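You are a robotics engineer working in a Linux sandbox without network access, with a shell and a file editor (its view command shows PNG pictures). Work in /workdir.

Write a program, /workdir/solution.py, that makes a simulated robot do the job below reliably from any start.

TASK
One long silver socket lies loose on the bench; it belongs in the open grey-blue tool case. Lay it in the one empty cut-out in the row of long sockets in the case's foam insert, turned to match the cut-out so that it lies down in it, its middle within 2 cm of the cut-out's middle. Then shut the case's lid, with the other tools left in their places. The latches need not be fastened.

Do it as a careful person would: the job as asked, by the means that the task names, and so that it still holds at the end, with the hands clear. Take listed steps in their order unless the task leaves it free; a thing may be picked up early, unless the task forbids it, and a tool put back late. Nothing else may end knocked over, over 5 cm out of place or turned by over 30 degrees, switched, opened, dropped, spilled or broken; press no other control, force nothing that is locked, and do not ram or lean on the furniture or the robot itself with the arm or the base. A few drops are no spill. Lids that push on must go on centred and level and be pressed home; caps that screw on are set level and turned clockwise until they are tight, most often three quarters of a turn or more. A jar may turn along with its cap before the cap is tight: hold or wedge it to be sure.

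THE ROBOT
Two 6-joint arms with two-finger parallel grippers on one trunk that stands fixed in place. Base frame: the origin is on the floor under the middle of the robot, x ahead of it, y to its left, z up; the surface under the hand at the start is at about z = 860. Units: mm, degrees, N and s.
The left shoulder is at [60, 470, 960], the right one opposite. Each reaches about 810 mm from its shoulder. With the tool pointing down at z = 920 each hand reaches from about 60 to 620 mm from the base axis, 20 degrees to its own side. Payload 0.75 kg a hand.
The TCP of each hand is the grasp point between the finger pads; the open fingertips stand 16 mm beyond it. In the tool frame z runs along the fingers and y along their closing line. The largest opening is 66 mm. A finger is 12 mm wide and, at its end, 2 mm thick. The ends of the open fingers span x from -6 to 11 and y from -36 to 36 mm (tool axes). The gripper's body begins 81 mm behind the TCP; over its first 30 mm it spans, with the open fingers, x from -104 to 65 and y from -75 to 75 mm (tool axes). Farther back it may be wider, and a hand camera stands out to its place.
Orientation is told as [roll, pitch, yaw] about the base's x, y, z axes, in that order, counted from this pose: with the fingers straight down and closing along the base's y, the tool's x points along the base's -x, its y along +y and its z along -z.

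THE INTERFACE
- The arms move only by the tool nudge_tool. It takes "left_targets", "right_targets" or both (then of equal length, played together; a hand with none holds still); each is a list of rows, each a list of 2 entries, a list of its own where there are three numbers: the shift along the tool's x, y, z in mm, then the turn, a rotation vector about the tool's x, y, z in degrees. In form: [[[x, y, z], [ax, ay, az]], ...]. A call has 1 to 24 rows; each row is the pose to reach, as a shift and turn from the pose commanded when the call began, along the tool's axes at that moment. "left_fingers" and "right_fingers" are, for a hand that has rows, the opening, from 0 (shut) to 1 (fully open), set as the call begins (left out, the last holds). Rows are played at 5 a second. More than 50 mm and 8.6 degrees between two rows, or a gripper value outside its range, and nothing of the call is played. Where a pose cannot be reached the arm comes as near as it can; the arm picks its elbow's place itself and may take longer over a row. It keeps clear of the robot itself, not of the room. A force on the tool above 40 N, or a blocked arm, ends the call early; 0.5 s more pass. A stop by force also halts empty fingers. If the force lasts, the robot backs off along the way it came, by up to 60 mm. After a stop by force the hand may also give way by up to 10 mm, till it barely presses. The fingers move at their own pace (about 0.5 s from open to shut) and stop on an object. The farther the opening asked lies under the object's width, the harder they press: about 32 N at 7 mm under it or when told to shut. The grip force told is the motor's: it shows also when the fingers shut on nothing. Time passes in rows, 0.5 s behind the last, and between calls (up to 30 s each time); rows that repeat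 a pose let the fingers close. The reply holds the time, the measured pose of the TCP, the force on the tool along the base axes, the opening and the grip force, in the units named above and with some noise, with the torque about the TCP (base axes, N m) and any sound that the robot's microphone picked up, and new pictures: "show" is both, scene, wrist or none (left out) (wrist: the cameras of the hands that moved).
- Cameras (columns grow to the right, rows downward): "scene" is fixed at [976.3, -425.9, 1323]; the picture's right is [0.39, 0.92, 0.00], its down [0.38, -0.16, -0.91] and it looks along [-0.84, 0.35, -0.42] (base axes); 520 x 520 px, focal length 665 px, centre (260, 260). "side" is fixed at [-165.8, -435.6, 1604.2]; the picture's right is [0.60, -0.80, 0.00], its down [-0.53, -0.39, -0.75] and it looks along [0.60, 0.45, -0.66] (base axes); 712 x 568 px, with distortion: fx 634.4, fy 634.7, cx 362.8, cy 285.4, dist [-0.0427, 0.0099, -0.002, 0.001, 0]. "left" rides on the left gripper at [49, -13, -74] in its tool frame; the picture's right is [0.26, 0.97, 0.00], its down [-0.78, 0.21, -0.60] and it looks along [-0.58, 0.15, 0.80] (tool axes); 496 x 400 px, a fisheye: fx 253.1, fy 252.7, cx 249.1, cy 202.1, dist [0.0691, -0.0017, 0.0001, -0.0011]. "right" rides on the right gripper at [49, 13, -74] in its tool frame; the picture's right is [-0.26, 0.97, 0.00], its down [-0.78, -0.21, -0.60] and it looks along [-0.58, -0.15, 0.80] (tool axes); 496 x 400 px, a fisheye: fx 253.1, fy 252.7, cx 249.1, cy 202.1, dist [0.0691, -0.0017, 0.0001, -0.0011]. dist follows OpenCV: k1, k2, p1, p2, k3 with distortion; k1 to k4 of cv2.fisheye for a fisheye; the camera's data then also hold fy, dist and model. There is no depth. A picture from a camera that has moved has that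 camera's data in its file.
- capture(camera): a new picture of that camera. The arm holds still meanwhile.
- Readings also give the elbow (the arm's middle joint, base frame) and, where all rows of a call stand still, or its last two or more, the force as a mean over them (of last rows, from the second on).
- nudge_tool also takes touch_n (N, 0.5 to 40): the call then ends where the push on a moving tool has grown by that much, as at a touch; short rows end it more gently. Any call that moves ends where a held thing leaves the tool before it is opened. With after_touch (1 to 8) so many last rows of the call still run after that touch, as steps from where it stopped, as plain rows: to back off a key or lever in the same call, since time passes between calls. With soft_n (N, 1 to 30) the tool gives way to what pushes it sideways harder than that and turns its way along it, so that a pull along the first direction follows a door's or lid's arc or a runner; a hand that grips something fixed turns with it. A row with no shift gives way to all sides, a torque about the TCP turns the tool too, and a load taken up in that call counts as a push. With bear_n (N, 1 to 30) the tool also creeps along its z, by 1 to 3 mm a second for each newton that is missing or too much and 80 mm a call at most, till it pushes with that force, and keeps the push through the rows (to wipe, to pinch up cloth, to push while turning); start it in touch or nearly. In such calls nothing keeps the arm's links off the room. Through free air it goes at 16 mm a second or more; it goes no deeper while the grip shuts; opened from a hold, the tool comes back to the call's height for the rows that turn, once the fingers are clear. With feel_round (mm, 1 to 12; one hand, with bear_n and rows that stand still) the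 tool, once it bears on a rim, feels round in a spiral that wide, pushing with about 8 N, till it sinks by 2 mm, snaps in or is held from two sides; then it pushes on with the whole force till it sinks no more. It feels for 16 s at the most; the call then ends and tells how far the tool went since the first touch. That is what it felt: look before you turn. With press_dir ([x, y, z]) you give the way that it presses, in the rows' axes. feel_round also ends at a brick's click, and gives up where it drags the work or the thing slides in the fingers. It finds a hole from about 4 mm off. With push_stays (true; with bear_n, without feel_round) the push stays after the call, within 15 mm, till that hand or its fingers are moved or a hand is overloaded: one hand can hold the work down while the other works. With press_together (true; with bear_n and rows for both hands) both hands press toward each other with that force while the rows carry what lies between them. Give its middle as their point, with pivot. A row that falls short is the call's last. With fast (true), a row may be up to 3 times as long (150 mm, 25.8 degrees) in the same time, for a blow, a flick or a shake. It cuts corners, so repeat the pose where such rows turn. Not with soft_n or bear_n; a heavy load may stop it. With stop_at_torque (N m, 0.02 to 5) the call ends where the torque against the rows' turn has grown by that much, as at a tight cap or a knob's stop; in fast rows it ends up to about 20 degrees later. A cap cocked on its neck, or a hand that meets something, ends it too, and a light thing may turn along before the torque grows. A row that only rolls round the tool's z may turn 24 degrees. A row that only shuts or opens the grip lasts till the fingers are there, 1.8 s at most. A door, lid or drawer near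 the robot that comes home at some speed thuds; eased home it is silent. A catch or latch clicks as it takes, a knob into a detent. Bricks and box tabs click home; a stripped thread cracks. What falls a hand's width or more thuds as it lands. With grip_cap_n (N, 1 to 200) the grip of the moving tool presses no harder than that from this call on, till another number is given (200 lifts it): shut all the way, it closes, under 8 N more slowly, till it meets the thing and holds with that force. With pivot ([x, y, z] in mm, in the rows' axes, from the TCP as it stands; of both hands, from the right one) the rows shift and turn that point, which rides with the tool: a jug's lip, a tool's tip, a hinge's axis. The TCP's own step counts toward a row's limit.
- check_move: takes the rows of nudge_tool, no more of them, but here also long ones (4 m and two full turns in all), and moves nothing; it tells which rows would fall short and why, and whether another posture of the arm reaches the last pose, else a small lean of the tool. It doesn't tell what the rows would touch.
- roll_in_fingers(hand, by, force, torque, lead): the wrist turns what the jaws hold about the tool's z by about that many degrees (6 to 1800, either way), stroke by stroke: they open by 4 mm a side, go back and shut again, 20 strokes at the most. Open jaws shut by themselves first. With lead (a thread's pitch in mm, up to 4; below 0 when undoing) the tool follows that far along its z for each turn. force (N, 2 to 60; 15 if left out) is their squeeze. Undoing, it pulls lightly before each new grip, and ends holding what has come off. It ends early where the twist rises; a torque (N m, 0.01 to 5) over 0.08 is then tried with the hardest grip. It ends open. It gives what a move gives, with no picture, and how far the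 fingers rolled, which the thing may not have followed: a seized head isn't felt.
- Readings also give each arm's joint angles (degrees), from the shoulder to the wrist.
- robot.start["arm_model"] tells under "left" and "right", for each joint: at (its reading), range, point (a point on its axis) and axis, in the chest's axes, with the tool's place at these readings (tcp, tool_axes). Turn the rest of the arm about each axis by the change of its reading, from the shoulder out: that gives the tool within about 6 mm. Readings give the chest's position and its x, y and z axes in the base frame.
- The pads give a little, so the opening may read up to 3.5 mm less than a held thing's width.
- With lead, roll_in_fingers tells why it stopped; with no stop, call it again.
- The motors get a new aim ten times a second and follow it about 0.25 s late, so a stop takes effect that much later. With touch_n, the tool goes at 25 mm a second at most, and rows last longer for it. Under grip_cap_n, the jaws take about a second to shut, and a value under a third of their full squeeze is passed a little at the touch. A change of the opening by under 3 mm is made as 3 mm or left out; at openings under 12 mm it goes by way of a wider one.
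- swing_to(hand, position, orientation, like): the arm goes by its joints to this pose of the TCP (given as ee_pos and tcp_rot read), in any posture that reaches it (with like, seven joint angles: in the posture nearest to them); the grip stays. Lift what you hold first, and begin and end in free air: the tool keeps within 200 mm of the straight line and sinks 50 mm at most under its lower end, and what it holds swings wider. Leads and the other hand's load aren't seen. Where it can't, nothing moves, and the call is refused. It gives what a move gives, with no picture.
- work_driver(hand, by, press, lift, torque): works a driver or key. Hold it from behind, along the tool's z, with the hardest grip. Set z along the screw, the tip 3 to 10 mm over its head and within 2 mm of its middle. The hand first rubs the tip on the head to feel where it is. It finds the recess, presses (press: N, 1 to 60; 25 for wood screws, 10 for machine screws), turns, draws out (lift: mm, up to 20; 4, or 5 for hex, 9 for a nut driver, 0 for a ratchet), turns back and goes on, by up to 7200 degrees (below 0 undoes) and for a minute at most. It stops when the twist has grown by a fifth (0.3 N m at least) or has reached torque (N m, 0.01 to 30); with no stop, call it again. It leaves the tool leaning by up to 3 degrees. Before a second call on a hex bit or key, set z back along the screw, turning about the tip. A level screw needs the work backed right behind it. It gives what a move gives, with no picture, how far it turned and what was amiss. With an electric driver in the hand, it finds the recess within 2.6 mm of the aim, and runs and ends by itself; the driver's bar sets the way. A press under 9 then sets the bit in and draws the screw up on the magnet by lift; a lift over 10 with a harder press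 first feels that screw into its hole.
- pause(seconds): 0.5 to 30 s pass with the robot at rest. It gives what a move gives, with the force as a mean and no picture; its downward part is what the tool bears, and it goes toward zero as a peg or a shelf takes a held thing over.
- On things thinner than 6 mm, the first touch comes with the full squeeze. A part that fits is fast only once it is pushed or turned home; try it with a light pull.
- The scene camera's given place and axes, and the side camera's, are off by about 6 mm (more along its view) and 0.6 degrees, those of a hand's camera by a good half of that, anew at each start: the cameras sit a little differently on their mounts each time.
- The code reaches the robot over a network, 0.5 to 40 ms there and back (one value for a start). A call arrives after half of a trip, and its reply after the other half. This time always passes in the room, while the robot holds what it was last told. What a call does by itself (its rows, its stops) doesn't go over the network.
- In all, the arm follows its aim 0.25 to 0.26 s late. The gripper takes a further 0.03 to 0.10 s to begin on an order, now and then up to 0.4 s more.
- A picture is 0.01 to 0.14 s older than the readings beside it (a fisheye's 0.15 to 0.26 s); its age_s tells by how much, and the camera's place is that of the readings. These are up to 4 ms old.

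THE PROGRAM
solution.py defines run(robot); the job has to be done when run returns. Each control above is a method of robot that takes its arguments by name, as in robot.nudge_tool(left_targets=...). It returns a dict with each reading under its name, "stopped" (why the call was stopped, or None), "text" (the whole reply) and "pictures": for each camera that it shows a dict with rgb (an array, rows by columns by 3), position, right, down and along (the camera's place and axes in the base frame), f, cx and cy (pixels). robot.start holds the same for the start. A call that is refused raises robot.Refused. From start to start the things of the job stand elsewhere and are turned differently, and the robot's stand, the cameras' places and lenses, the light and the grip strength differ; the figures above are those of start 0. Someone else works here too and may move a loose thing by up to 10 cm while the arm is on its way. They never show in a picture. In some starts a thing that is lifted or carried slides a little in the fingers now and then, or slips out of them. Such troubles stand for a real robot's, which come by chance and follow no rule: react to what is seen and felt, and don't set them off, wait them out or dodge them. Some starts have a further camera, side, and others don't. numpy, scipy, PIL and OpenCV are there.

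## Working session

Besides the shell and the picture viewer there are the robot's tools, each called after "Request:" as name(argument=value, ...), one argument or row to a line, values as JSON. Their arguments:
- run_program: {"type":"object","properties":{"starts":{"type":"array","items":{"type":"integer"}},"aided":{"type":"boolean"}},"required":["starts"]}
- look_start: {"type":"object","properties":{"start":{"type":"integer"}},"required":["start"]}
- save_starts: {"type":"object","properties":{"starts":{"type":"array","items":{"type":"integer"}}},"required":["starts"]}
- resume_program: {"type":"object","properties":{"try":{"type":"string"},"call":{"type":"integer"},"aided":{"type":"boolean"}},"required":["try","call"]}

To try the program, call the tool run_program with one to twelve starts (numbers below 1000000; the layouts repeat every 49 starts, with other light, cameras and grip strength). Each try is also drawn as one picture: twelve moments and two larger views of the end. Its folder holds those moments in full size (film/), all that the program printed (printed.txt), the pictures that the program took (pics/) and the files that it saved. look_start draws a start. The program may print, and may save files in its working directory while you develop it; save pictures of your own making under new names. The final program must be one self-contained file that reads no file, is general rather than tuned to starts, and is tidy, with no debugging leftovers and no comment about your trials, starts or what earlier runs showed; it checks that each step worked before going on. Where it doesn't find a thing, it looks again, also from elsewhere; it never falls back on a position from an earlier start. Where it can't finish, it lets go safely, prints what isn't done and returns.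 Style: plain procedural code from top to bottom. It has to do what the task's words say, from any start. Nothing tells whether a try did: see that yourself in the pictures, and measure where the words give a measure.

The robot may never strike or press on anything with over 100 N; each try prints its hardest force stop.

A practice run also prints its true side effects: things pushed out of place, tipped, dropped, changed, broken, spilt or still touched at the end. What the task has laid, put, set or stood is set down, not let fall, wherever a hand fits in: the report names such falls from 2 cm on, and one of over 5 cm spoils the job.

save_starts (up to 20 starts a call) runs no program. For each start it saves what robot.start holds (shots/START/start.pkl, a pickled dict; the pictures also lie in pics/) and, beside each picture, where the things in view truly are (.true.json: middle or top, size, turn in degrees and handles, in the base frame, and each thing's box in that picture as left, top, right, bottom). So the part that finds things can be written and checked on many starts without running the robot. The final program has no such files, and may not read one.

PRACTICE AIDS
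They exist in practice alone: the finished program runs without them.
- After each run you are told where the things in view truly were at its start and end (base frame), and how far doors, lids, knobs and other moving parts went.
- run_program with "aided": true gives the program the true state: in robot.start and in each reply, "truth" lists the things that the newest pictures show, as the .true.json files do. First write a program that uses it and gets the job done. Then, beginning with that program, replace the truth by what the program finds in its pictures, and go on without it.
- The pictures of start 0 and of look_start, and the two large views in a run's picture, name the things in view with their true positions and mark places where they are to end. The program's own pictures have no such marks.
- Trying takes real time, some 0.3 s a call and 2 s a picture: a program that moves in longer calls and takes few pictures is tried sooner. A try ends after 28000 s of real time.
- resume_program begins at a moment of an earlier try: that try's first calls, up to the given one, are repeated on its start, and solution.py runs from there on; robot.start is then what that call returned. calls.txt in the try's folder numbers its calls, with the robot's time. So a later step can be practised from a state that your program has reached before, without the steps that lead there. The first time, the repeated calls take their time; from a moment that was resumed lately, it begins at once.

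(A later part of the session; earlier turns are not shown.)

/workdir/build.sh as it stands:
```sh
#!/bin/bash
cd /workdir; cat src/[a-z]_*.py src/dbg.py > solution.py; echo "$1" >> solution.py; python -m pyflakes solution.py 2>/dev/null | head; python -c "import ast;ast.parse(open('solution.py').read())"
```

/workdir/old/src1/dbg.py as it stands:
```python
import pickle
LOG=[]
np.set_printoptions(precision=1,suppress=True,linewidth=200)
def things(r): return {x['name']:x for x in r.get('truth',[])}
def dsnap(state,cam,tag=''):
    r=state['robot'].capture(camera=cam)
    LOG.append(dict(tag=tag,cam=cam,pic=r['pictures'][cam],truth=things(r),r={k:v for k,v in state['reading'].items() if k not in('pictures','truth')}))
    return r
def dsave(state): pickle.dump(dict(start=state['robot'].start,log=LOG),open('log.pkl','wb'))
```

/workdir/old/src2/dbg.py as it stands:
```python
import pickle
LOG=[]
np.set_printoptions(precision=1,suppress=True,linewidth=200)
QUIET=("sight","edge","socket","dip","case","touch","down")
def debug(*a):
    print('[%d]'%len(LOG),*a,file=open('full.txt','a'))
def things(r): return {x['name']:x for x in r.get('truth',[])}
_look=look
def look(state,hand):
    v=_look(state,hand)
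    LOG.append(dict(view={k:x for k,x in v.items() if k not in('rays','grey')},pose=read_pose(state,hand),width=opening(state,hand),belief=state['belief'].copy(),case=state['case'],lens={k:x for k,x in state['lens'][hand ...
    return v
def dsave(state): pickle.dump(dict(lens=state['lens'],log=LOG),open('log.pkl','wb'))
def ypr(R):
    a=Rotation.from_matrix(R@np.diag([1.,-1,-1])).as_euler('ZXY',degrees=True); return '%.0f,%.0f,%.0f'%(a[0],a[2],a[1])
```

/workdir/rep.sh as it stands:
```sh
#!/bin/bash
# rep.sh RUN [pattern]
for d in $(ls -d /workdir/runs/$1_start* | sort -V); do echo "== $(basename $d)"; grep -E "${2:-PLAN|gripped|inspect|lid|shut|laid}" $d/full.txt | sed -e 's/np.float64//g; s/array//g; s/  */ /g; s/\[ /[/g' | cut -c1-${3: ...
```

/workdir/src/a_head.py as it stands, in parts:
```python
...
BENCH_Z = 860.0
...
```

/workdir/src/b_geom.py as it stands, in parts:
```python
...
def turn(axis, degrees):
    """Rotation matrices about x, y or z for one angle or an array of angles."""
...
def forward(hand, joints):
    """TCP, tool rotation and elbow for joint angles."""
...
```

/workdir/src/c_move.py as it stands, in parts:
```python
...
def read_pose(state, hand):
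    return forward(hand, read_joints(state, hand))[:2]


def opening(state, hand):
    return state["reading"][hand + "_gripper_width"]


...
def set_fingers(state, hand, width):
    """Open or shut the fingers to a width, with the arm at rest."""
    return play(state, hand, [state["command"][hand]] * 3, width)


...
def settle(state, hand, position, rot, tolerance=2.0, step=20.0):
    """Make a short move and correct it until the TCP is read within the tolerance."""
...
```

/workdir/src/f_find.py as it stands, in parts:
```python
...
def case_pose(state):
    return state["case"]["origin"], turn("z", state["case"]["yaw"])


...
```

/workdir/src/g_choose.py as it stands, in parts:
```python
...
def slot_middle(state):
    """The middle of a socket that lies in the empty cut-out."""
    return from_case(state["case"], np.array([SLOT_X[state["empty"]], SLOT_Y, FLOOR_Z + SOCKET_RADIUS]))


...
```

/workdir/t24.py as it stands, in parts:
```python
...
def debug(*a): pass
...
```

```bash
cd /workdir && cat > extra_drop.py <<'EOF'
_travel=travel
_DROP=[1]
def travel(state, hand, goal, step=35.0):
    held=state["reading"][hand + "_grip_force"] > 5 and 9<opening(state, hand)<18
    if held and _DROP and state['case'] is not None:
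        rng=np.random.default_rng(int(abs(state['belief'][18]*1000))%9973)
        p=forward(hand,goal)[0]
        if np.linalg.norm(p-slot_middle(state))<80:
            _DROP.pop()
            ok=_travel(state,hand,goal,step)
            pos,rot=read_pose(state,hand)
            off=case_pose(state)[1]@np.array([rng.uniform(-45,45),rng.uniform(-25,10),-20])
            settle(state,hand,pos+off,turn('z',rng.uniform(-35,35))@rot)
            debug('DROP',off)
            set_fingers(state,hand,30); set_fingers(state,hand,0)
            return _travel(state,hand,goal,step)
    return _travel(state,hand,goal,step)
EOF
./build.sh "$(cat extra_drop.py)"
```

```text
(no output)
```

Request:
run_program(
  starts=[50,56,63,70,77,82],
)

```text
start 50: the program ran to its end; ended at 294 s after 179 calls; force stops 0; side effects: none; picture: runs/019_start50/film.png
truly, at the start (base frame, mm): 10 mm deep socket middle [335.0, 50.0, 867.0], turned -90.0 degrees; tool case foam top [336.0, -239.0, 874.0], turned -34.0 degrees; tool case lid middle [388.0, -161.0, 933.0], turned to 105.0 degrees (shut 0.0, open 105.0); tool case right latch middle [430.0, -184.0, 1006.0], turned to 80.0 degrees (shut 0.0, open 80.0); 6 mm deep socket middle [401.0, -309.0, 872.0], turned -33.0 degrees; 7 mm deep socket middle [379.0, -294.0, 872.0], turned -33.0 degrees; 8 mm deep socket middle [357.0, -279.0, 872.0], turned -34.0 degrees; 9 mm deep socket middle [335.0, -265.0, 872.0], turned -34.0 degrees; universal joint tip middle [431.0, -258.0, 872.0], turned to 0.0 degrees (shut 0.0, open 40.0); universal joint cross middle [422.0, -252.0, 872.0], turned to 0.0 degrees (shut 0.0, open 40.0); universal joint middle [413.0, -246.0, 872.0], turned 74.0 degrees; tool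 case middle [335.0, -240.0, 872.0], turned -34.0 degrees; tool case left latch middle [350.0, -131.0, 1006.0], turned to 80.0 degrees (shut 0.0, open 80.0); 11 mm deep socket middle [290.0, -235.0, 874.0], turned -34.0 degrees; tee handle head middle [308.0, -204.0, 875.0], slid to -0.0 (shut 0.0, open 47.0); parts tray middle [550.0, 335.0, 870.0], turned -94.0 degrees
truly, at the end (base frame, mm): 10 mm deep socket middle [319.0, -240.0, 873.0], turned -33.0 degrees; tool case foam top [342.0, -229.0, 874.0], turned -33.0 degrees; tool case lid middle [342.0, -229.0, 904.0], turned to -0.0 degrees (shut 0.0, open 105.0); tool case right latch middle [343.0, -315.0, 890.0], turned to 79.6 degrees (shut 0.0, open 80.0); tool case left latch middle [263.0, -262.0, 890.0], turned to 79.6 degrees (shut 0.0, open 80.0); 7 mm deep socket middle [385.0, -284.0, 872.0], turned -33.0 degrees; 8 mm deep socket middle [363.0, -270.0, 872.0], turned -33.0 degrees; 6 mm deep socket middle [406.0, -298.0, 872.0], turned -34.0 degrees; 9 mm deep socket middle [341.0, -255.0, 872.0], turned -33.0 degrees; 11 mm deep socket middle [295.0, -225.0, 873.0], turned -33.0 degrees; tool case middle [341.0, -230.0, 872.0], turned -33.0 degrees; 12 mm deep socket middle [274.0, -212.0, 874.0], turned -33.0 degrees; universal joint middle [420.0, -236.0, 872.0], turned -33.0 degrees; universal joint cross middle [428.0, -242.0, 872.0], turned to -0.0 degrees (shut 0.0, open 40.0); universal joint tip middle [437.0, -248.0, 872.0], turned to 0.0 degrees (shut 0.0, open 40.0); tee handle head middle [313.0, -195.0, 875.0], slid to -0.0 (shut 0.0, open 47.0)
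truly, parts that move: tool case lid turns from 0 (shut) to 105 (open) degrees: 105 at the start, -0 to 105 on the way, -0 at the end; tool case right latch turns from 0 (shut) to 80 (open) degrees: 80 at the start, 79.6 to 80 on the way, 79.6 at the end; universal joint tip turns from 0 (shut) to 40 (open) degrees: 0 at the start, 0 to 0 on the way, 0 at the end; universal joint cross turns from 0 (shut) to 40 (open) degrees: 0 at the start, 0 to 0 on the way, -0 at the end; tool case left latch turns from 0 (shut) to 80 (open) degrees: 80 at the start, 79.6 to 80 on the way, 79.6 at the end; tee handle head slides from 0 (shut) to 47 (open) mm: -0 at the start, -0 to -0 on the way, -0 at the end; breaker bar head turns from 0 (shut) to 90 (open) degrees: -0 at the start, -0 to -0 on the way, -0 at the end; ratchet drive square turns from 0 (shut) to 360 (open) degrees: -0 at the start, -0 to -0 on the way, -0 at the end

start 56: the program ran to its end; ended at 290 s after 184 calls; force stops 0; side effects: none; picture: runs/019_start56/film.png
truly, at the start (base frame, mm): 10 mm deep socket middle [335.0, 150.0, 867.0], turned -90.0 degrees; tool case foam top [416.0, -6.0, 874.0], turned -91.0 degrees; tool case lid middle [509.0, -7.0, 933.0], turned to 105.0 degrees (shut 0.0, open 105.0); 13 mm deep socket middle [394.0, 86.0, 875.0], turned -91.0 degrees; 6 mm deep socket middle [393.0, -99.0, 872.0], turned -90.0 degrees; 7 mm deep socket middle [393.0, -72.0, 872.0], turned -90.0 degrees; tool case left latch middle [515.0, 41.0, 1006.0], turned to 80.0 degrees (shut 0.0, open 80.0); 8 mm deep socket middle [393.0, -45.0, 872.0], turned -91.0 degrees; tool case right latch middle [514.0, -55.0, 1006.0], turned to 80.0 degrees (shut 0.0, open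 80.0); 12 mm deep socket middle [394.0, 60.0, 874.0], turned -91.0 degrees; 9 mm deep socket middle [394.0, -19.0, 872.0], turned -91.0 degrees; 11 mm deep socket middle [394.0, 35.0, 874.0], turned -91.0 degrees; universal joint tip middle [452.0, -96.0, 872.0], turned to 0.0 degrees (shut 0.0, open 40.0); tee handle head middle [430.0, 37.0, 875.0], slid to -0.0 (shut 0.0, open 47.0); tool case middle [414.0, -6.0, 872.0], turned -91.0 degrees; sliding tee handle middle [430.0, 37.0, 872.0], turned -91.0 degrees
truly, at the end (base frame, mm): 10 mm deep socket middle [396.0, 7.0, 873.0], turned -91.0 degrees; tool case foam top [418.0, -7.0, 874.0], turned -91.0 degrees; tool case lid middle [418.0, -7.0, 904.0], turned to -0.0 degrees (shut 0.0, open 105.0); microfibre cloth middle [620.0, -511.0, 866.0], its own corners [[508.0, -432.0, 863.0], [534.0, -605.0, 863.0], [731.0, -588.0, 864.0], [706.0, -403.0, 863.0]], 95% lying open; 6 mm deep socket middle [395.0, -99.0, 872.0], turned -91.0 degrees; 13 mm deep socket middle [397.0, 86.0, 875.0], turned -91.0 degrees; breaker bar head middle [576.0, 211.0, 866.0], turned to -0.0 degrees (shut 0.0, open 90.0); tool case right latch middle [346.0, -54.0, 890.0], turned to 79.8 degrees (shut 0.0, open 80.0); universal joint tip middle [454.0, -96.0, 872.0], turned to 0.0 degrees (shut 0.0, open 40.0)
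truly, parts that move: tool case lid turns from 0 (shut) to 105 (open) degrees: 105 at the start, -0 to 105 on the way, -0 at the end; tool case left latch turns from 0 (shut) to 80 (open) degrees: 80 at the start, 79.8 to 80 on the way, 79.8 at the end; tool case right latch turns from 0 (shut) to 80 (open) degrees: 80 at the start, 79.8 to 80 on the way, 79.8 at the end; universal joint tip turns from 0 (shut) to 40 (open) degrees: 0 at the start, 0 to 0 on the way, 0 at the end; tee handle head slides from 0 (shut) to 47 (open) mm: -0 at the start, -0 to -0 on the way, -0 at the end; universal joint cross turns from 0 (shut) to 40 (open) degrees: 0 at the start, 0 to 0 on the way, -0 at the end; breaker bar head turns from 0 (shut) to 90 (open) degrees: -0 at the start, -0 to -0 on the way, -0 at the end; ratchet drive square turns from 0 (shut) to 360 (open) degrees: -0 at the start, -0 to -0 on the way, -0 at the end

start 63: the program ran to its end; ended at 233 s after 145 calls; force stops 0; side effects: none; picture: runs/019_start63/film.png
truly, at the start (base frame, mm): 10 mm deep socket middle [335.0, 50.0, 867.0], turned -90.0 degrees; tool case foam top [454.0, -228.0, 874.0], turned -121.0 degrees; tool case lid middle [534.0, -276.0, 933.0], turned to 105.0 degrees (shut 0.0, open 105.0); tool case right latch middle [514.0, -320.0, 1006.0], turned to 80.0 degrees (shut 0.0, open 80.0); universal joint tip middle [440.0, -323.0, 872.0], turned to 0.0 degrees (shut 0.0, open 40.0); 6 mm deep socket middle [387.0, -296.0, 872.0], turned -121.0 degrees; universal joint cross middle [445.0, -314.0, 872.0], turned to 0.0 degrees (shut 0.0, open 40.0); universal joint middle [450.0, -306.0, 872.0], turned -13.0 degrees; 7 mm deep socket middle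 [401.0, -273.0, 872.0], turned -121.0 degrees; tool case left latch middle [563.0, -237.0, 1006.0], turned to 80.0 degrees (shut 0.0, open 80.0); 8 mm deep socket middle [415.0, -250.0, 872.0], turned -121.0 degrees; parts tray middle [550.0, 335.0, 870.0], turned -94.0 degrees; 9 mm deep socket middle [428.0, -228.0, 872.0], turned -121.0 degrees; tool case middle [452.0, -227.0, 872.0], turned -121.0 degrees; stop bracket middle [640.0, 477.0, 885.0], turned -90.0 degrees; torque tester spindle middle [635.0, 617.0, 902.0], turned to 0.0 degrees (shut 0.0, open 12.0)
truly, at the end (base frame, mm): 10 mm deep socket middle [442.0, -204.0, 873.0], turned 59.0 degrees; tool case foam top [454.0, -228.0, 874.0], turned -121.0 degrees; tool case lid middle [454.0, -228.0, 904.0], turned to -0.0 degrees (shut 0.0, open 105.0); 6 mm deep socket middle [387.0, -296.0, 872.0], turned -121.0 degrees; universal joint tip middle [440.0, -323.0, 872.0], turned to 0.0 degrees (shut 0.0, open 40.0); tool case right latch middle [368.0, -232.0, 890.0], turned to 79.7 degrees (shut 0.0, open 80.0); universal joint cross middle [445.0, -314.0, 872.0], turned to -0.0 degrees (shut 0.0, open 40.0); 7 mm deep socket middle [401.0, -273.0, 872.0], turned -121.0 degrees; universal joint middle [450.0, -305.0, 872.0], turned -121.0 degrees; 8 mm deep socket middle [414.0, -250.0, 872.0], turned -121.0 degrees; 9 mm deep socket middle [428.0, -228.0, 872.0], turned -121.0 degrees; tool case middle [452.0, -227.0, 872.0], turned -121.0 degrees; tool case left latch middle [417.0, -150.0, 890.0], turned to 79.7 degrees (shut 0.0, open 80.0); parts tray middle [550.0, 335.0, 870.0], turned -94.0 degrees; 11 mm deep socket middle [455.0, -182.0, 873.0], turned -122.0 degrees; tee handle head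 middle [487.0, -198.0, 875.0], slid to -0.0 (shut 0.0, open 47.0)
truly, parts that move: tool case lid turns from 0 (shut) to 105 (open) degrees: 105 at the start, -0 to 105 on the way, -0 at the end; tool case right latch turns from 0 (shut) to 80 (open) degrees: 80 at the start, 79.7 to 80 on the way, 79.7 at the end; universal joint tip turns from 0 (shut) to 40 (open) degrees: 0 at the start, 0 to 0 on the way, 0 at the end; universal joint cross turns from 0 (shut) to 40 (open) degrees: 0 at the start, 0 to 0 on the way, -0 at the end; tool case left latch turns from 0 (shut) to 80 (open) degrees: 80 at the start, 79.7 to 80 on the way, 79.7 at the end; torque tester spindle turns from 0 (shut) to 12 (open) degrees: 0 at the start, 0 to 0 on the way, 0 at the end; tee handle head slides from 0 (shut) to 47 (open) mm: -0 at the start, -0 to -0 on the way, -0 at the end; breaker bar head turns from 0 (shut) to 90 (open) degrees: -0 at the start, -0 to -0 on the way, -0 at the end

start 70: the program ran to its end; ended at 268 s after 170 calls; force stops 0; side effects: none; picture: runs/019_start70/film.png
truly, at the start (base frame, mm): 10 mm deep socket middle [385.0, 100.0, 867.0], turned -90.0 degrees; tool case foam top [420.0, -142.0, 874.0], turned -98.0 degrees; tool case lid middle [512.0, -154.0, 933.0], turned to 105.0 degrees (shut 0.0, open 105.0); tool case right latch middle [511.0, -203.0, 1006.0], turned to 80.0 degrees (shut 0.0, open 80.0); 6 mm deep socket middle [385.0, -231.0, 872.0], turned -98.0 degrees; 7 mm deep socket middle [389.0, -205.0, 872.0], turned -97.0 degrees; universal joint tip middle [445.0, -235.0, 872.0], turned to 0.0 degrees (shut 0.0, open 40.0); universal joint middle [447.0, -215.0, 872.0], turned 10.0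 degrees; tool case left latch middle [524.0, -108.0, 1006.0], turned to 80.0 degrees (shut 0.0, open 80.0); 8 mm deep socket middle [393.0, -178.0, 872.0], turned -98.0 degrees; 9 mm deep socket middle [396.0, -152.0, 872.0], turned -98.0 degrees; 13 mm deep socket middle [410.0, -48.0, 875.0], turned -98.0 degrees; tool case middle [418.0, -142.0, 872.0], turned -98.0 degrees; 12 mm deep socket middle [407.0, -74.0, 874.0], turned -98.0 degrees; 11 mm deep socket middle [403.0, -98.0, 874.0], turned -98.0 degrees; tee handle head middle [439.0, -101.0, 875.0], slid to -0.0 (shut 0.0, open 47.0)
truly, at the end (base frame, mm): 10 mm deep socket middle [408.0, -129.0, 873.0], turned 83.0 degrees; tool case foam top [428.0, -146.0, 874.0], turned -97.0 degrees; tool case lid middle [428.0, -146.0, 904.0], turned to -0.0 degrees (shut 0.0, open 105.0); 6 mm deep socket middle [396.0, -236.0, 872.0], turned -97.0 degrees; tool case right latch middle [352.0, -185.0, 890.0], turned to 79.8 degrees (shut 0.0, open 80.0); 7 mm deep socket middle [398.0, -209.0, 872.0], turned -97.0 degrees; 8 mm deep socket middle [402.0, -183.0, 872.0], turned -97.0 degrees; 9 mm deep socket middle [404.0, -156.0, 872.0], turned -97.0 degrees; tool case middle [426.0, -146.0, 872.0], turned -97.0 degrees; parts tray middle [600.0, 385.0, 870.0], turned -94.0 degrees; tool case left latch middle [363.0, -90.0, 890.0], turned to 79.8 degrees (shut 0.0, open 80.0); 11 mm deep socket middle [411.0, -103.0, 874.0], turned -97.0 degrees; tee handle head middle [447.0, -104.0, 875.0], slid to -0.0 (shut 0.0, open 47.0); sliding tee handle middle [447.0, -104.0, 872.0], turned -98.0 degrees; 12 mm deep socket middle [415.0, -77.0, 874.0], turned -97.0 degrees
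truly, parts that move: tool case lid turns from 0 (shut) to 105 (open) degrees: 105 at the start, -0 to 105 on the way, -0 at the end; tool case right latch turns from 0 (shut) to 80 (open) degrees: 80 at the start, 79.8 to 80 on the way, 79.8 at the end; universal joint tip turns from 0 (shut) to 40 (open) degrees: 0 at the start, 0 to 0 on the way, 0 at the end; tool case left latch turns from 0 (shut) to 80 (open) degrees: 80 at the start, 79.8 to 80 on the way, 79.8 at the end; tee handle head slides from 0 (shut) to 47 (open) mm: -0 at the start, -0 to -0 on the way, -0 at the end; universal joint cross turns from 0 (shut) to 40 (open) degrees: 0 at the start, 0 to 0 on the way, -0 at the end; breaker bar head turns from 0 (shut) to 90 (open) degrees: -0 at the start, -0 to -0 on the way, -0 at the end; ratchet drive square turns from 0 (shut) to 360 (open) degrees: -0 at the start, -0 to -0 on the way, -0 at the end

start 77: the program ran to its end; ended at 269 s after 180 calls; force stops 0; side effects: none; picture: runs/019_start77/film.png
truly, at the start (base frame, mm): 10 mm deep socket middle [335.0, 150.0, 867.0], turned -90.0 degrees; tool case lid middle [554.0, -137.0, 933.0], turned to 105.0 degrees (shut 0.0, open 105.0); 7 mm deep socket middle [459.0, -231.0, 872.0], turned -75.0 degrees; 8 mm deep socket middle [453.0, -205.0, 872.0], turned -76.0 degrees; 6 mm deep socket middle [466.0, -256.0, 872.0], turned -75.0 degrees; 9 mm deep socket middle [446.0, -179.0, 872.0], turned -76.0 degrees; 13 mm deep socket middle [419.0, -78.0, 875.0], turned -75.0 degrees; tool case right latch middle [571.0, -182.0, 1006.0], turned to 80.0 degrees (shut 0.0, open 80.0); 11 mm deep socket middle [432.0, -127.0, 874.0], turned -75.0 degrees; tool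 case middle [462.0, -161.0, 872.0], turned -75.0 degrees; 12 mm deep socket middle [426.0, -103.0, 874.0], turned -75.0 degrees; tool case left latch middle [547.0, -90.0, 1006.0], turned to 80.0 degrees (shut 0.0, open 80.0); universal joint middle [517.0, -218.0, 872.0], turned 32.0 degrees; universal joint tip middle [522.0, -238.0, 872.0], turned to 0.0 degrees (shut 0.0, open 40.0); spinner handle middle [491.0, -128.0, 877.0], turned -165.0 degrees; breaker bar middle [575.0, 146.0, 867.0], turned 89.0 degrees
truly, at the end (base frame, mm): 10 mm deep socket middle [444.0, -152.0, 873.0], turned -76.0 degrees; tool case foam top [469.0, -159.0, 874.0], turned -75.0 degrees; tool case lid middle [469.0, -159.0, 904.0], turned to -0.0 degrees (shut 0.0, open 105.0); tool case right latch middle [412.0, -224.0, 890.0], turned to 79.5 degrees (shut 0.0, open 80.0); 6 mm deep socket middle [470.0, -254.0, 872.0], turned -75.0 degrees; parts tray middle [550.0, 435.0, 870.0], turned -94.0 degrees; 7 mm deep socket middle [464.0, -229.0, 872.0], turned -75.0 degrees; 8 mm deep socket middle [458.0, -203.0, 872.0], turned -75.0 degrees; tool case left latch middle [388.0, -131.0, 890.0], turned to 79.5 degrees (shut 0.0, open 80.0); 9 mm deep socket middle [451.0, -177.0, 872.0], turned -75.0 degrees; tool case middle [467.0, -160.0, 872.0], turned -75.0 degrees; microfibre cloth middle [620.0, -510.0, 866.0], its own corners [[508.0, -432.0, 863.0], [534.0, -605.0, 863.0], [731.0, -588.0, 864.0], [706.0, -403.0, 863.0]], 95% lying open; 11 mm deep socket middle [437.0, -125.0, 874.0], turned -75.0 degrees; breaker bar head middle [576.0, 212.0, 866.0], turned to -0.0 degrees (shut 0.0, open 90.0); 12 mm deep socket middle [430.0, -101.0, 874.0], turned -76.0 degrees
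truly, parts that move: tool case lid turns from 0 (shut) to 105 (open) degrees: 105 at the start, -0 to 105 on the way, -0 at the end; tool case right latch turns from 0 (shut) to 80 (open) degrees: 80 at the start, 79.5 to 80 on the way, 79.5 at the end; tool case left latch turns from 0 (shut) to 80 (open) degrees: 80 at the start, 79.5 to 80 on the way, 79.5 at the end; universal joint tip turns from 0 (shut) to 40 (open) degrees: 0 at the start, 0 to 0 on the way, 0 at the end; breaker bar head turns from 0 (shut) to 90 (open) degrees: -0 at the start, -0 to -0 on the way, -0 at the end; tee handle head slides from 0 (shut) to 47 (open) mm: -0 at the start, -0 to -0 on the way, -0 at the end; universal joint cross turns from 0 (shut) to 40 (open) degrees: 0 at the start, 0 to 0 on the way, -0 at the end; ratchet drive square turns from 0 (shut) to 360 (open) degrees: -0 at the start, -0 to -0 on the way, -0 at the end

start 82: the program ran to its end; ended at 218 s after 121 calls; force stops 0; side effects: deep socket on the floor; picture: runs/019_start82/film.png
truly, at the start (base frame, mm): 10 mm deep socket middle [335.0, 100.0, 867.0], turned -90.0 degrees; tool case foam top [297.0, -174.0, 874.0], turned -83.0 degrees; tool case lid middle [389.0, -163.0, 933.0], turned to 105.0 degrees (shut 0.0, open 105.0); tool case right latch middle [400.0, -210.0, 1006.0], turned to 80.0 degrees (shut 0.0, open 80.0); tool case left latch middle [388.0, -114.0, 1006.0], turned to 80.0 degrees (shut 0.0, open 80.0); universal joint tip middle [344.0, -258.0, 872.0], turned to 0.0 degrees (shut 0.0, open 40.0); 6 mm deep socket middle [286.0, -269.0, 872.0], turned -83.0 degrees; universal joint middle [342.0, -237.0, 872.0], turned 25.0 degrees; 7 mm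 deep socket middle [283.0, -243.0, 872.0], turned -83.0 degrees; 8 mm deep socket middle [280.0, -216.0, 872.0], turned -83.0 degrees; 9 mm deep socket middle [276.0, -190.0, 872.0], turned -83.0 degrees; tool case middle [295.0, -174.0, 872.0], turned -83.0 degrees; tee handle head middle [305.0, -130.0, 875.0], slid to -0.0 (shut 0.0, open 47.0); 11 mm deep socket middle [270.0, -136.0, 874.0], turned -83.0 degrees; sliding tee handle middle [305.0, -130.0, 872.0], turned -83.0 degrees; spinner handle middle [328.0, -145.0, 877.0], turned -173.0 degrees
truly, at the end (base frame, mm): 10 mm deep socket middle [316.0, -228.0, 7.0], turned -112.0 degrees; tool case foam top [297.0, -174.0, 874.0], turned -83.0 degrees; tool case lid middle [389.0, -163.0, 933.0], turned to 105.0 degrees (shut 0.0, open 105.0); tool case right latch middle [400.0, -210.0, 1006.0], turned to 80.0 degrees (shut 0.0, open 80.0); 6 mm deep socket middle [286.0, -269.0, 872.0], turned -83.0 degrees; universal joint tip middle [344.0, -258.0, 872.0], turned to 0.0 degrees (shut 0.0, open 40.0); 7 mm deep socket middle [283.0, -243.0, 872.0], turned -83.0 degrees; universal joint middle [342.0, -237.0, 872.0], turned 25.0 degrees; 8 mm deep socket middle [280.0, -216.0, 872.0], turned -83.0 degrees; tool case left latch middle [388.0, -114.0, 1006.0], turned to 80.0 degrees (shut 0.0, open 80.0); 9 mm deep socket middle [276.0, -190.0, 872.0], turned -83.0 degrees; tool case middle [295.0, -174.0, 872.0], turned -83.0 degrees; parts tray middle [550.0, 385.0, 870.0], turned -94.0 degrees; 11 mm deep socket middle [270.0, -136.0, 874.0], turned -83.0 degrees; tee handle head middle [305.0, -130.0, 875.0], slid to -0.0 (shut 0.0, open 47.0); sliding tee handle middle [305.0, -130.0, 872.0], turned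 -83.0 degrees
truly, parts that move: tool case lid turns from 0 (shut) to 105 (open) degrees: 105 at the start, 105 to 105 on the way, 105 at the end; tool case right latch turns from 0 (shut) to 80 (open) degrees: 80 at the start, 80 to 80 on the way, 80 at the end; tool case left latch turns from 0 (shut) to 80 (open) degrees: 80 at the start, 80 to 80 on the way, 80 at the end; universal joint tip turns from 0 (shut) to 40 (open) degrees: 0 at the start, 0 to 0 on the way, 0 at the end; tee handle head slides from 0 (shut) to 47 (open) mm: -0 at the start, -0 to -0 on the way, -0 at the end; universal joint cross turns from 0 (shut) to 40 (open) degrees: 0 at the start, 0 to 0 on the way, 0 at the end; breaker bar head turns from 0 (shut) to 90 (open) degrees: -0 at the start, -0 to -0 on the way, -0 at the end; ratchet drive square turns from 0 (shut) to 360 (open) degrees: -0 at the start, -0 to -0 on the way, -0 at the end
Not done: the socket is not in its cut-out and the lid is not shut (the loose socket was not found).
```

```bash
cd /workdir && ./rep.sh 019 "DROP|PLAN|gripped|slot|lid gap|stray \[" 170; echo; grep -n "socket" runs/019_start82/full.txt | tail -20 | sed -e 's/np.float64//g; s/array//g; s/  */ /g' | cut -c1-220
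```

```text
== 019_start50
[8] PLAN right 14 False None -1,-20,5 56,-20,0 edge 226.0
[12] gripped 13.3 [0.4 3.1 11.3]
[12] DROP [-3.1 -1.4 -20. ]
[15] stray [-17.4 -36.4 20.3] -118 fit 0.41 [-11.5 -37.6 20.3] -99
[15] PLAN right 57 False [336. 40. 867.] -133,15,0 -140,15,0 edge 226.0
[16] stray [-16.1 -27.6 20.3] -97 fit 0.4 [-14.4 -32.1 20.2] -93
[17] stray [-16. -29.9 20.3] -95 fit 0.46 [-15.7 -21.1 20.5] -92
[17] gripped 13.1 [1.5 -0.2 10.6]
[17] PLAN right 10 False None 40,-20,0 56,-20,-0 edge 226.0
[21] gripped 13.3 [-1.3 -0.9 10.3]
[26] slot 1 1.01 shift 0.5 [-25.5 27. -26.5 27. -25.5 26. ] aside -1.7 eye [119.6 -23.7 210.1]
[28] lid gap True 0.0
== 019_start56
[9] PLAN left 11 False None 1,-20,0 -1,-20,0 edge 228.0
[12] gripped 13.1 [-2.3 -1.1 10. ]
[12] DROP [-16.2 24. -20. ]
[17] slot -12 7.12 shift -5.2 [-30. 17.5 -27. 25. -27. 25. ] aside 4.4 eye [-121.6 7.5 219.1]
[18] stray [-12.4 -30.8 20.3] -79 fit 0.28 [-10.6 -36.5 20.3] -69
[18] PLAN left 53 False [373. 190. 867.] 11,-15,-5 -0,-15,0 edge 228.0
[19] stray [-12.6 -25.9 20.3] 98 fit 0.48 [-13. -28.5 20.3] 96
[20] stray [-12.5 -24.8 20.3] 97 fit 0.59 [-13. -28.1 20.3] 97
[20] gripped 13.3 [-2.1 -1.1 10.4]
[20] PLAN left 11 False None 1,-20,0 -0,-20,0 edge 228.0
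[23] gripped 13.3 [-1. 1.3 10.4]
[28] slot 0 1.0 shift 0.1 [-25.5 26. -26. 26. -25.5 26. ] aside 2.6 eye [-120.7 -26.3 212.9]
[30] lid gap True 4.9
== 019_start63
[8] PLAN right 18 False None -1,-25,5 -32,-25,0 edge 242.0
[11] gripped 13.3 [1.4 2. 12.3]
[11] DROP [12.5 12.4 -20. ]
[14] stray [-28.4 -31.9 20.3] -153 fit 0.32 [-29.4 -34.1 20.3] -147
[14] PLAN right 29 False [352. -110. 867.] 91,0,0 -0,0,0 edge 242.0
[15] stray [-22.8 -33.6 20.3] -139 fit 0.37 [-28.2 -36.4 20.3] -139
[16] stray [-22.7 -33.3 20.3] -140 fit 0.39 [-28.7 -36.8 20.3] -138
[16] gripped 13.3 [4.6 0.4 9.1]
[16] PLAN right 0 False None 0,0,0 -32,0,0 edge 242.0
[19] gripped 13.3 [3. 1.7 9.1]
[24] slot 0 1.0 shift 0.0 [-27. 25. -27. 25. -26.5 24.5] aside -2.9 eye [122.2 7.6 214.2]
[26] lid gap True 5.5
== 019_start70
[8] PLAN left 46 False [384. 70. 867.] -1,0,0 40,0,0 edge 274.0
[11] gripped 13.1 [0.1 0.2 9. ]
[11] PLAN right 16 False None 40,-25,5 -9,-25,0 edge 274.0
[14] gripped 13.3 [-0.9 2. 11.2]
[14] DROP [-0. -36.2 -20. ]
[17] stray [9.2 -31.2 20.3] 124 fit 0.52 [13.7 -34.3 20.2] 123
[17] PLAN right 55 False [384. 40. 867.] 23,-25,0 40,-25,0 edge 274.0
[18] stray [6. -31.6 20.3] 115 fit 0.58 [12.2 -35.7 20.1] 117
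[19] stray [7.7 -31.2 20.3] 123 fit 0.63 [12.5 -35.9 20.2] 118
[19] gripped 13.1 [0.4 1.5 11.3]
[19] PLAN right 12 False None 40,-25,0 -10,-25,0 edge 274.0
[22] gripped 13.3 [2. 2.9 12. ]
[27] slot -1 1.02 shift -0.1 [-24.5 26.5 -24. 27. -24.5 26. ] aside -2.1 eye [147.6 -64.5 182.7]
[29] lid gap True 9.4
== 019_start77
[8] PLAN left 40 False [338. 40. 867.] 1,0,0 40,0,0 edge 228.0
[11] gripped 13.3 [-4.1 0.3 9.1]
[11] PLAN right 9 False None 40,-15,0 15,-15,-0 edge 228.0
[14] gripped 13.3 [-2.5 1.3 9.7]
[14] DROP [18.8 -37.3 -20. ]
[17] stray [28.6 -21.8 20.3] 92 fit 0.55 [35.8 -25.6 20.2] 90
[17] PLAN right 36 False [338. -200. 867.] 15,0,-5 -0,0,0 edge 228.0
[18] stray [29.2 -22.5 20.3] -88 fit 0.39 [26.9 -28.3 20.3] -95
[19] stray [29. -22.5 20.3] -89 fit 0.42 [36.4 -20.2 20.3] -93
[19] gripped 12.9 [-2.8 0.9 9.7]
[19] PLAN right 1 False None 0,0,0 15,0,0 edge 228.0
[22] gripped 13.3 [-1.5 -1.7 9. ]
[27] slot 1 1.07 shift -0.2 [-25. 26. -25. 27. -25. 26.] aside 1.5 eye [-112.1 -39.5 219. ]
[29] lid gap True 0.9
== 019_start82
[8] PLAN left 44 False [342. 70. 867.] 2,0,0 40,0,0 edge 232.0
[11] gripped 13.2 [-0.9 0.5 9. ]
[11] PLAN right 16 False None 40,-25,-5 8,-25,0 edge 232.0
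[14] gripped 13.2 [-4. 1.4 10. ]
[14] DROP [-17. 6.6 -20. ]

9:[8] socket left [(0.72, ([331. , 99.3]), 2), (0.72, ([331. , 99.3]), 2)]
11:[9] socket left [(0.68, ([330.7, 98.2]), 1), (0.68, ([330.7, 98.2]), 0)]
13:[10] socket left [(0.66, ([329.9, 97.9]), 0), (0.66, ([329.8, 97.9]), 0)]
16:[11] socket left [(0.6, ([330.3, 98. ]), 1), (0.63, ([329.7, 98. ]), 1)]
21:[12] socket right [(0.53, ([347.5, 67.8]), 40), (0.54, ([347.4, 68.1]), 39)]
23:[13] socket right [(0.48, ([350.1, 68.4]), 40), (0.47, ([350.3, 68.4]), 41)]
26:[14] socket right [(0.65, ([349.4, 68.7]), 39), (0.5, ([350.1, 68.9]), 39)]
35:[18] socket left [(0.37, ([580.9, 116. ]), 120), (0.34, ([598.8, 47.9]), 90)]
36:[19] socket left [(0.34, ([502. , 405.5]), 106), (0.31, ([508.5, 445. ]), 65), (0.36, ([495.6, 374.6]), 64)]
37:[20] socket left []
38:[21] socket left [(0.34, ([225.6, 170.8]), 75), (0.31, ([237.9, 145.9]), 87), (0.41, ([507.4, 345.7]), 136)]
39:[22] socket left []
40:[23] socket left [(0.37, ([501.6, 354.3]), 124), (0.39, ([579.4, 492.3]), 58), (0.3, ([578.7, 515.4]), 125)]
41:[24] socket left []
42:[25] socket right [(0.51, ([226.5, -34.4]), 92), (0.45, ([576.3, 43.9]), 92)]
43:[26] socket right [(0.43, ([599.1, 120.4]), 109)]
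44:[27] socket right [(0.53, ([ 534.3, -612.6]), 116)]
45:[28] socket right [(0.32, ([ 538.5, -624.8]), 119)]
46:[29] socket left [(0.31, ([227.1, 77.8]), 101), (0.4, ([550. , 330.6]), 169), (0.37, ([576.7, 112.6]), 32)]
47:[30] socket right []
```

View /workdir/runs/019_start82/film.png

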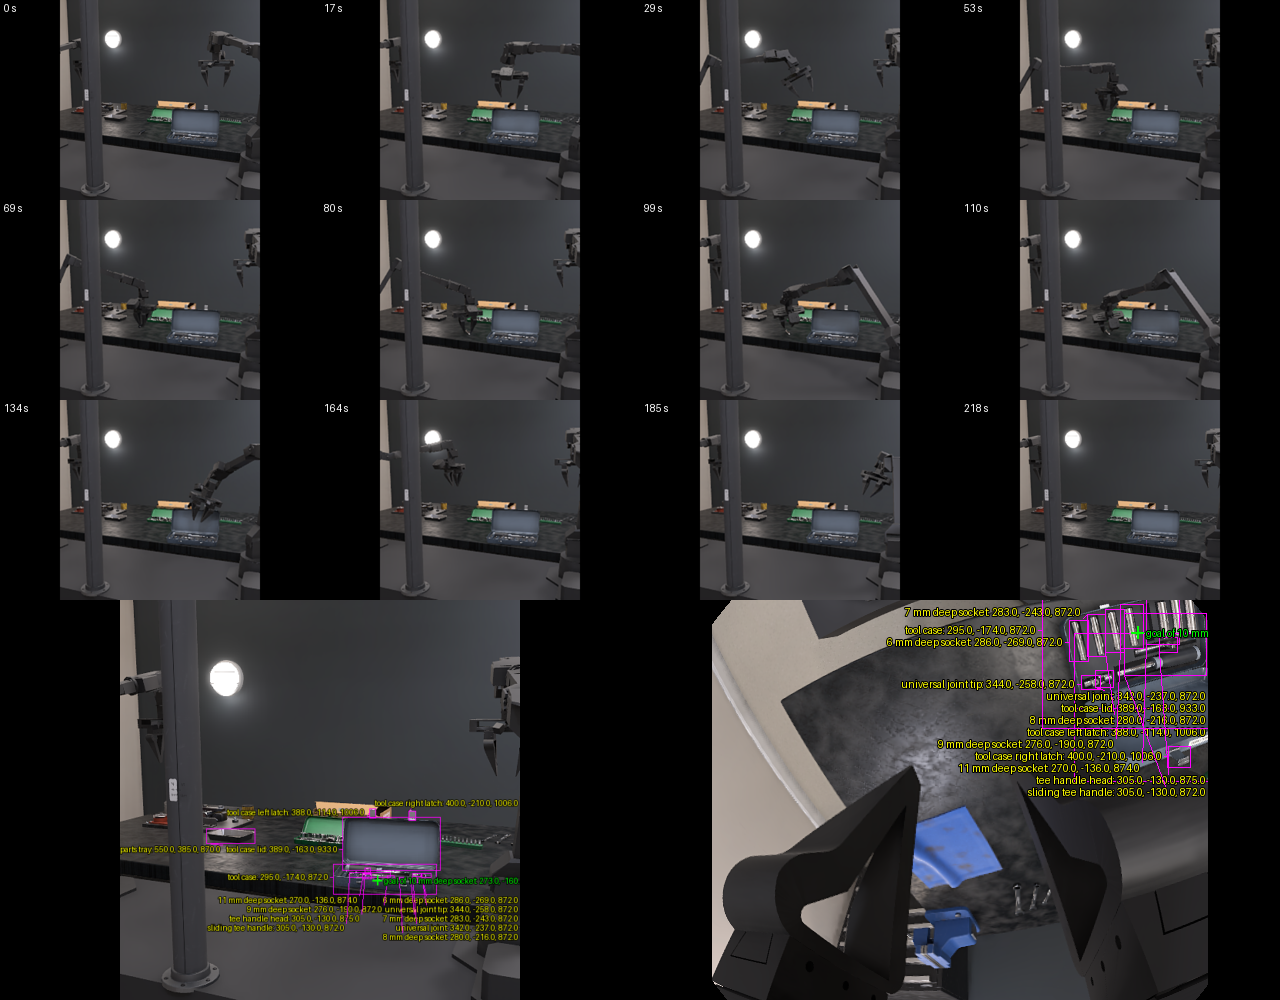

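```bash
cd /workdir && cat > extra_case.py <<'EOF'
_lower=lower_to_foam
_ONCE=[1]
def lower_to_foam(state, plan, held):
    if _ONCE:
        _ONCE.pop()
        rng=np.random.default_rng(int(abs(state['belief'][18]*1000))%9973)
        d=case_pose(state)[1]@np.array([rng.choice([-1,1])*rng.uniform(20,80),rng.uniform(-30,5),0])
        state['belief'][18:20]+=d[:2]; state['belief'][20]+=rng.uniform(-8,8)
        state['case']={"origin": np.array([*state['belief'][18:20], BENCH_Z]), "yaw": state['belief'][20]}
        debug('FAKE case',d@case_pose(state)[1])
    return _lower(state, plan, held)
EOF
./build.sh "$(cat extra_case.py)"
```

```text
(no output)
```

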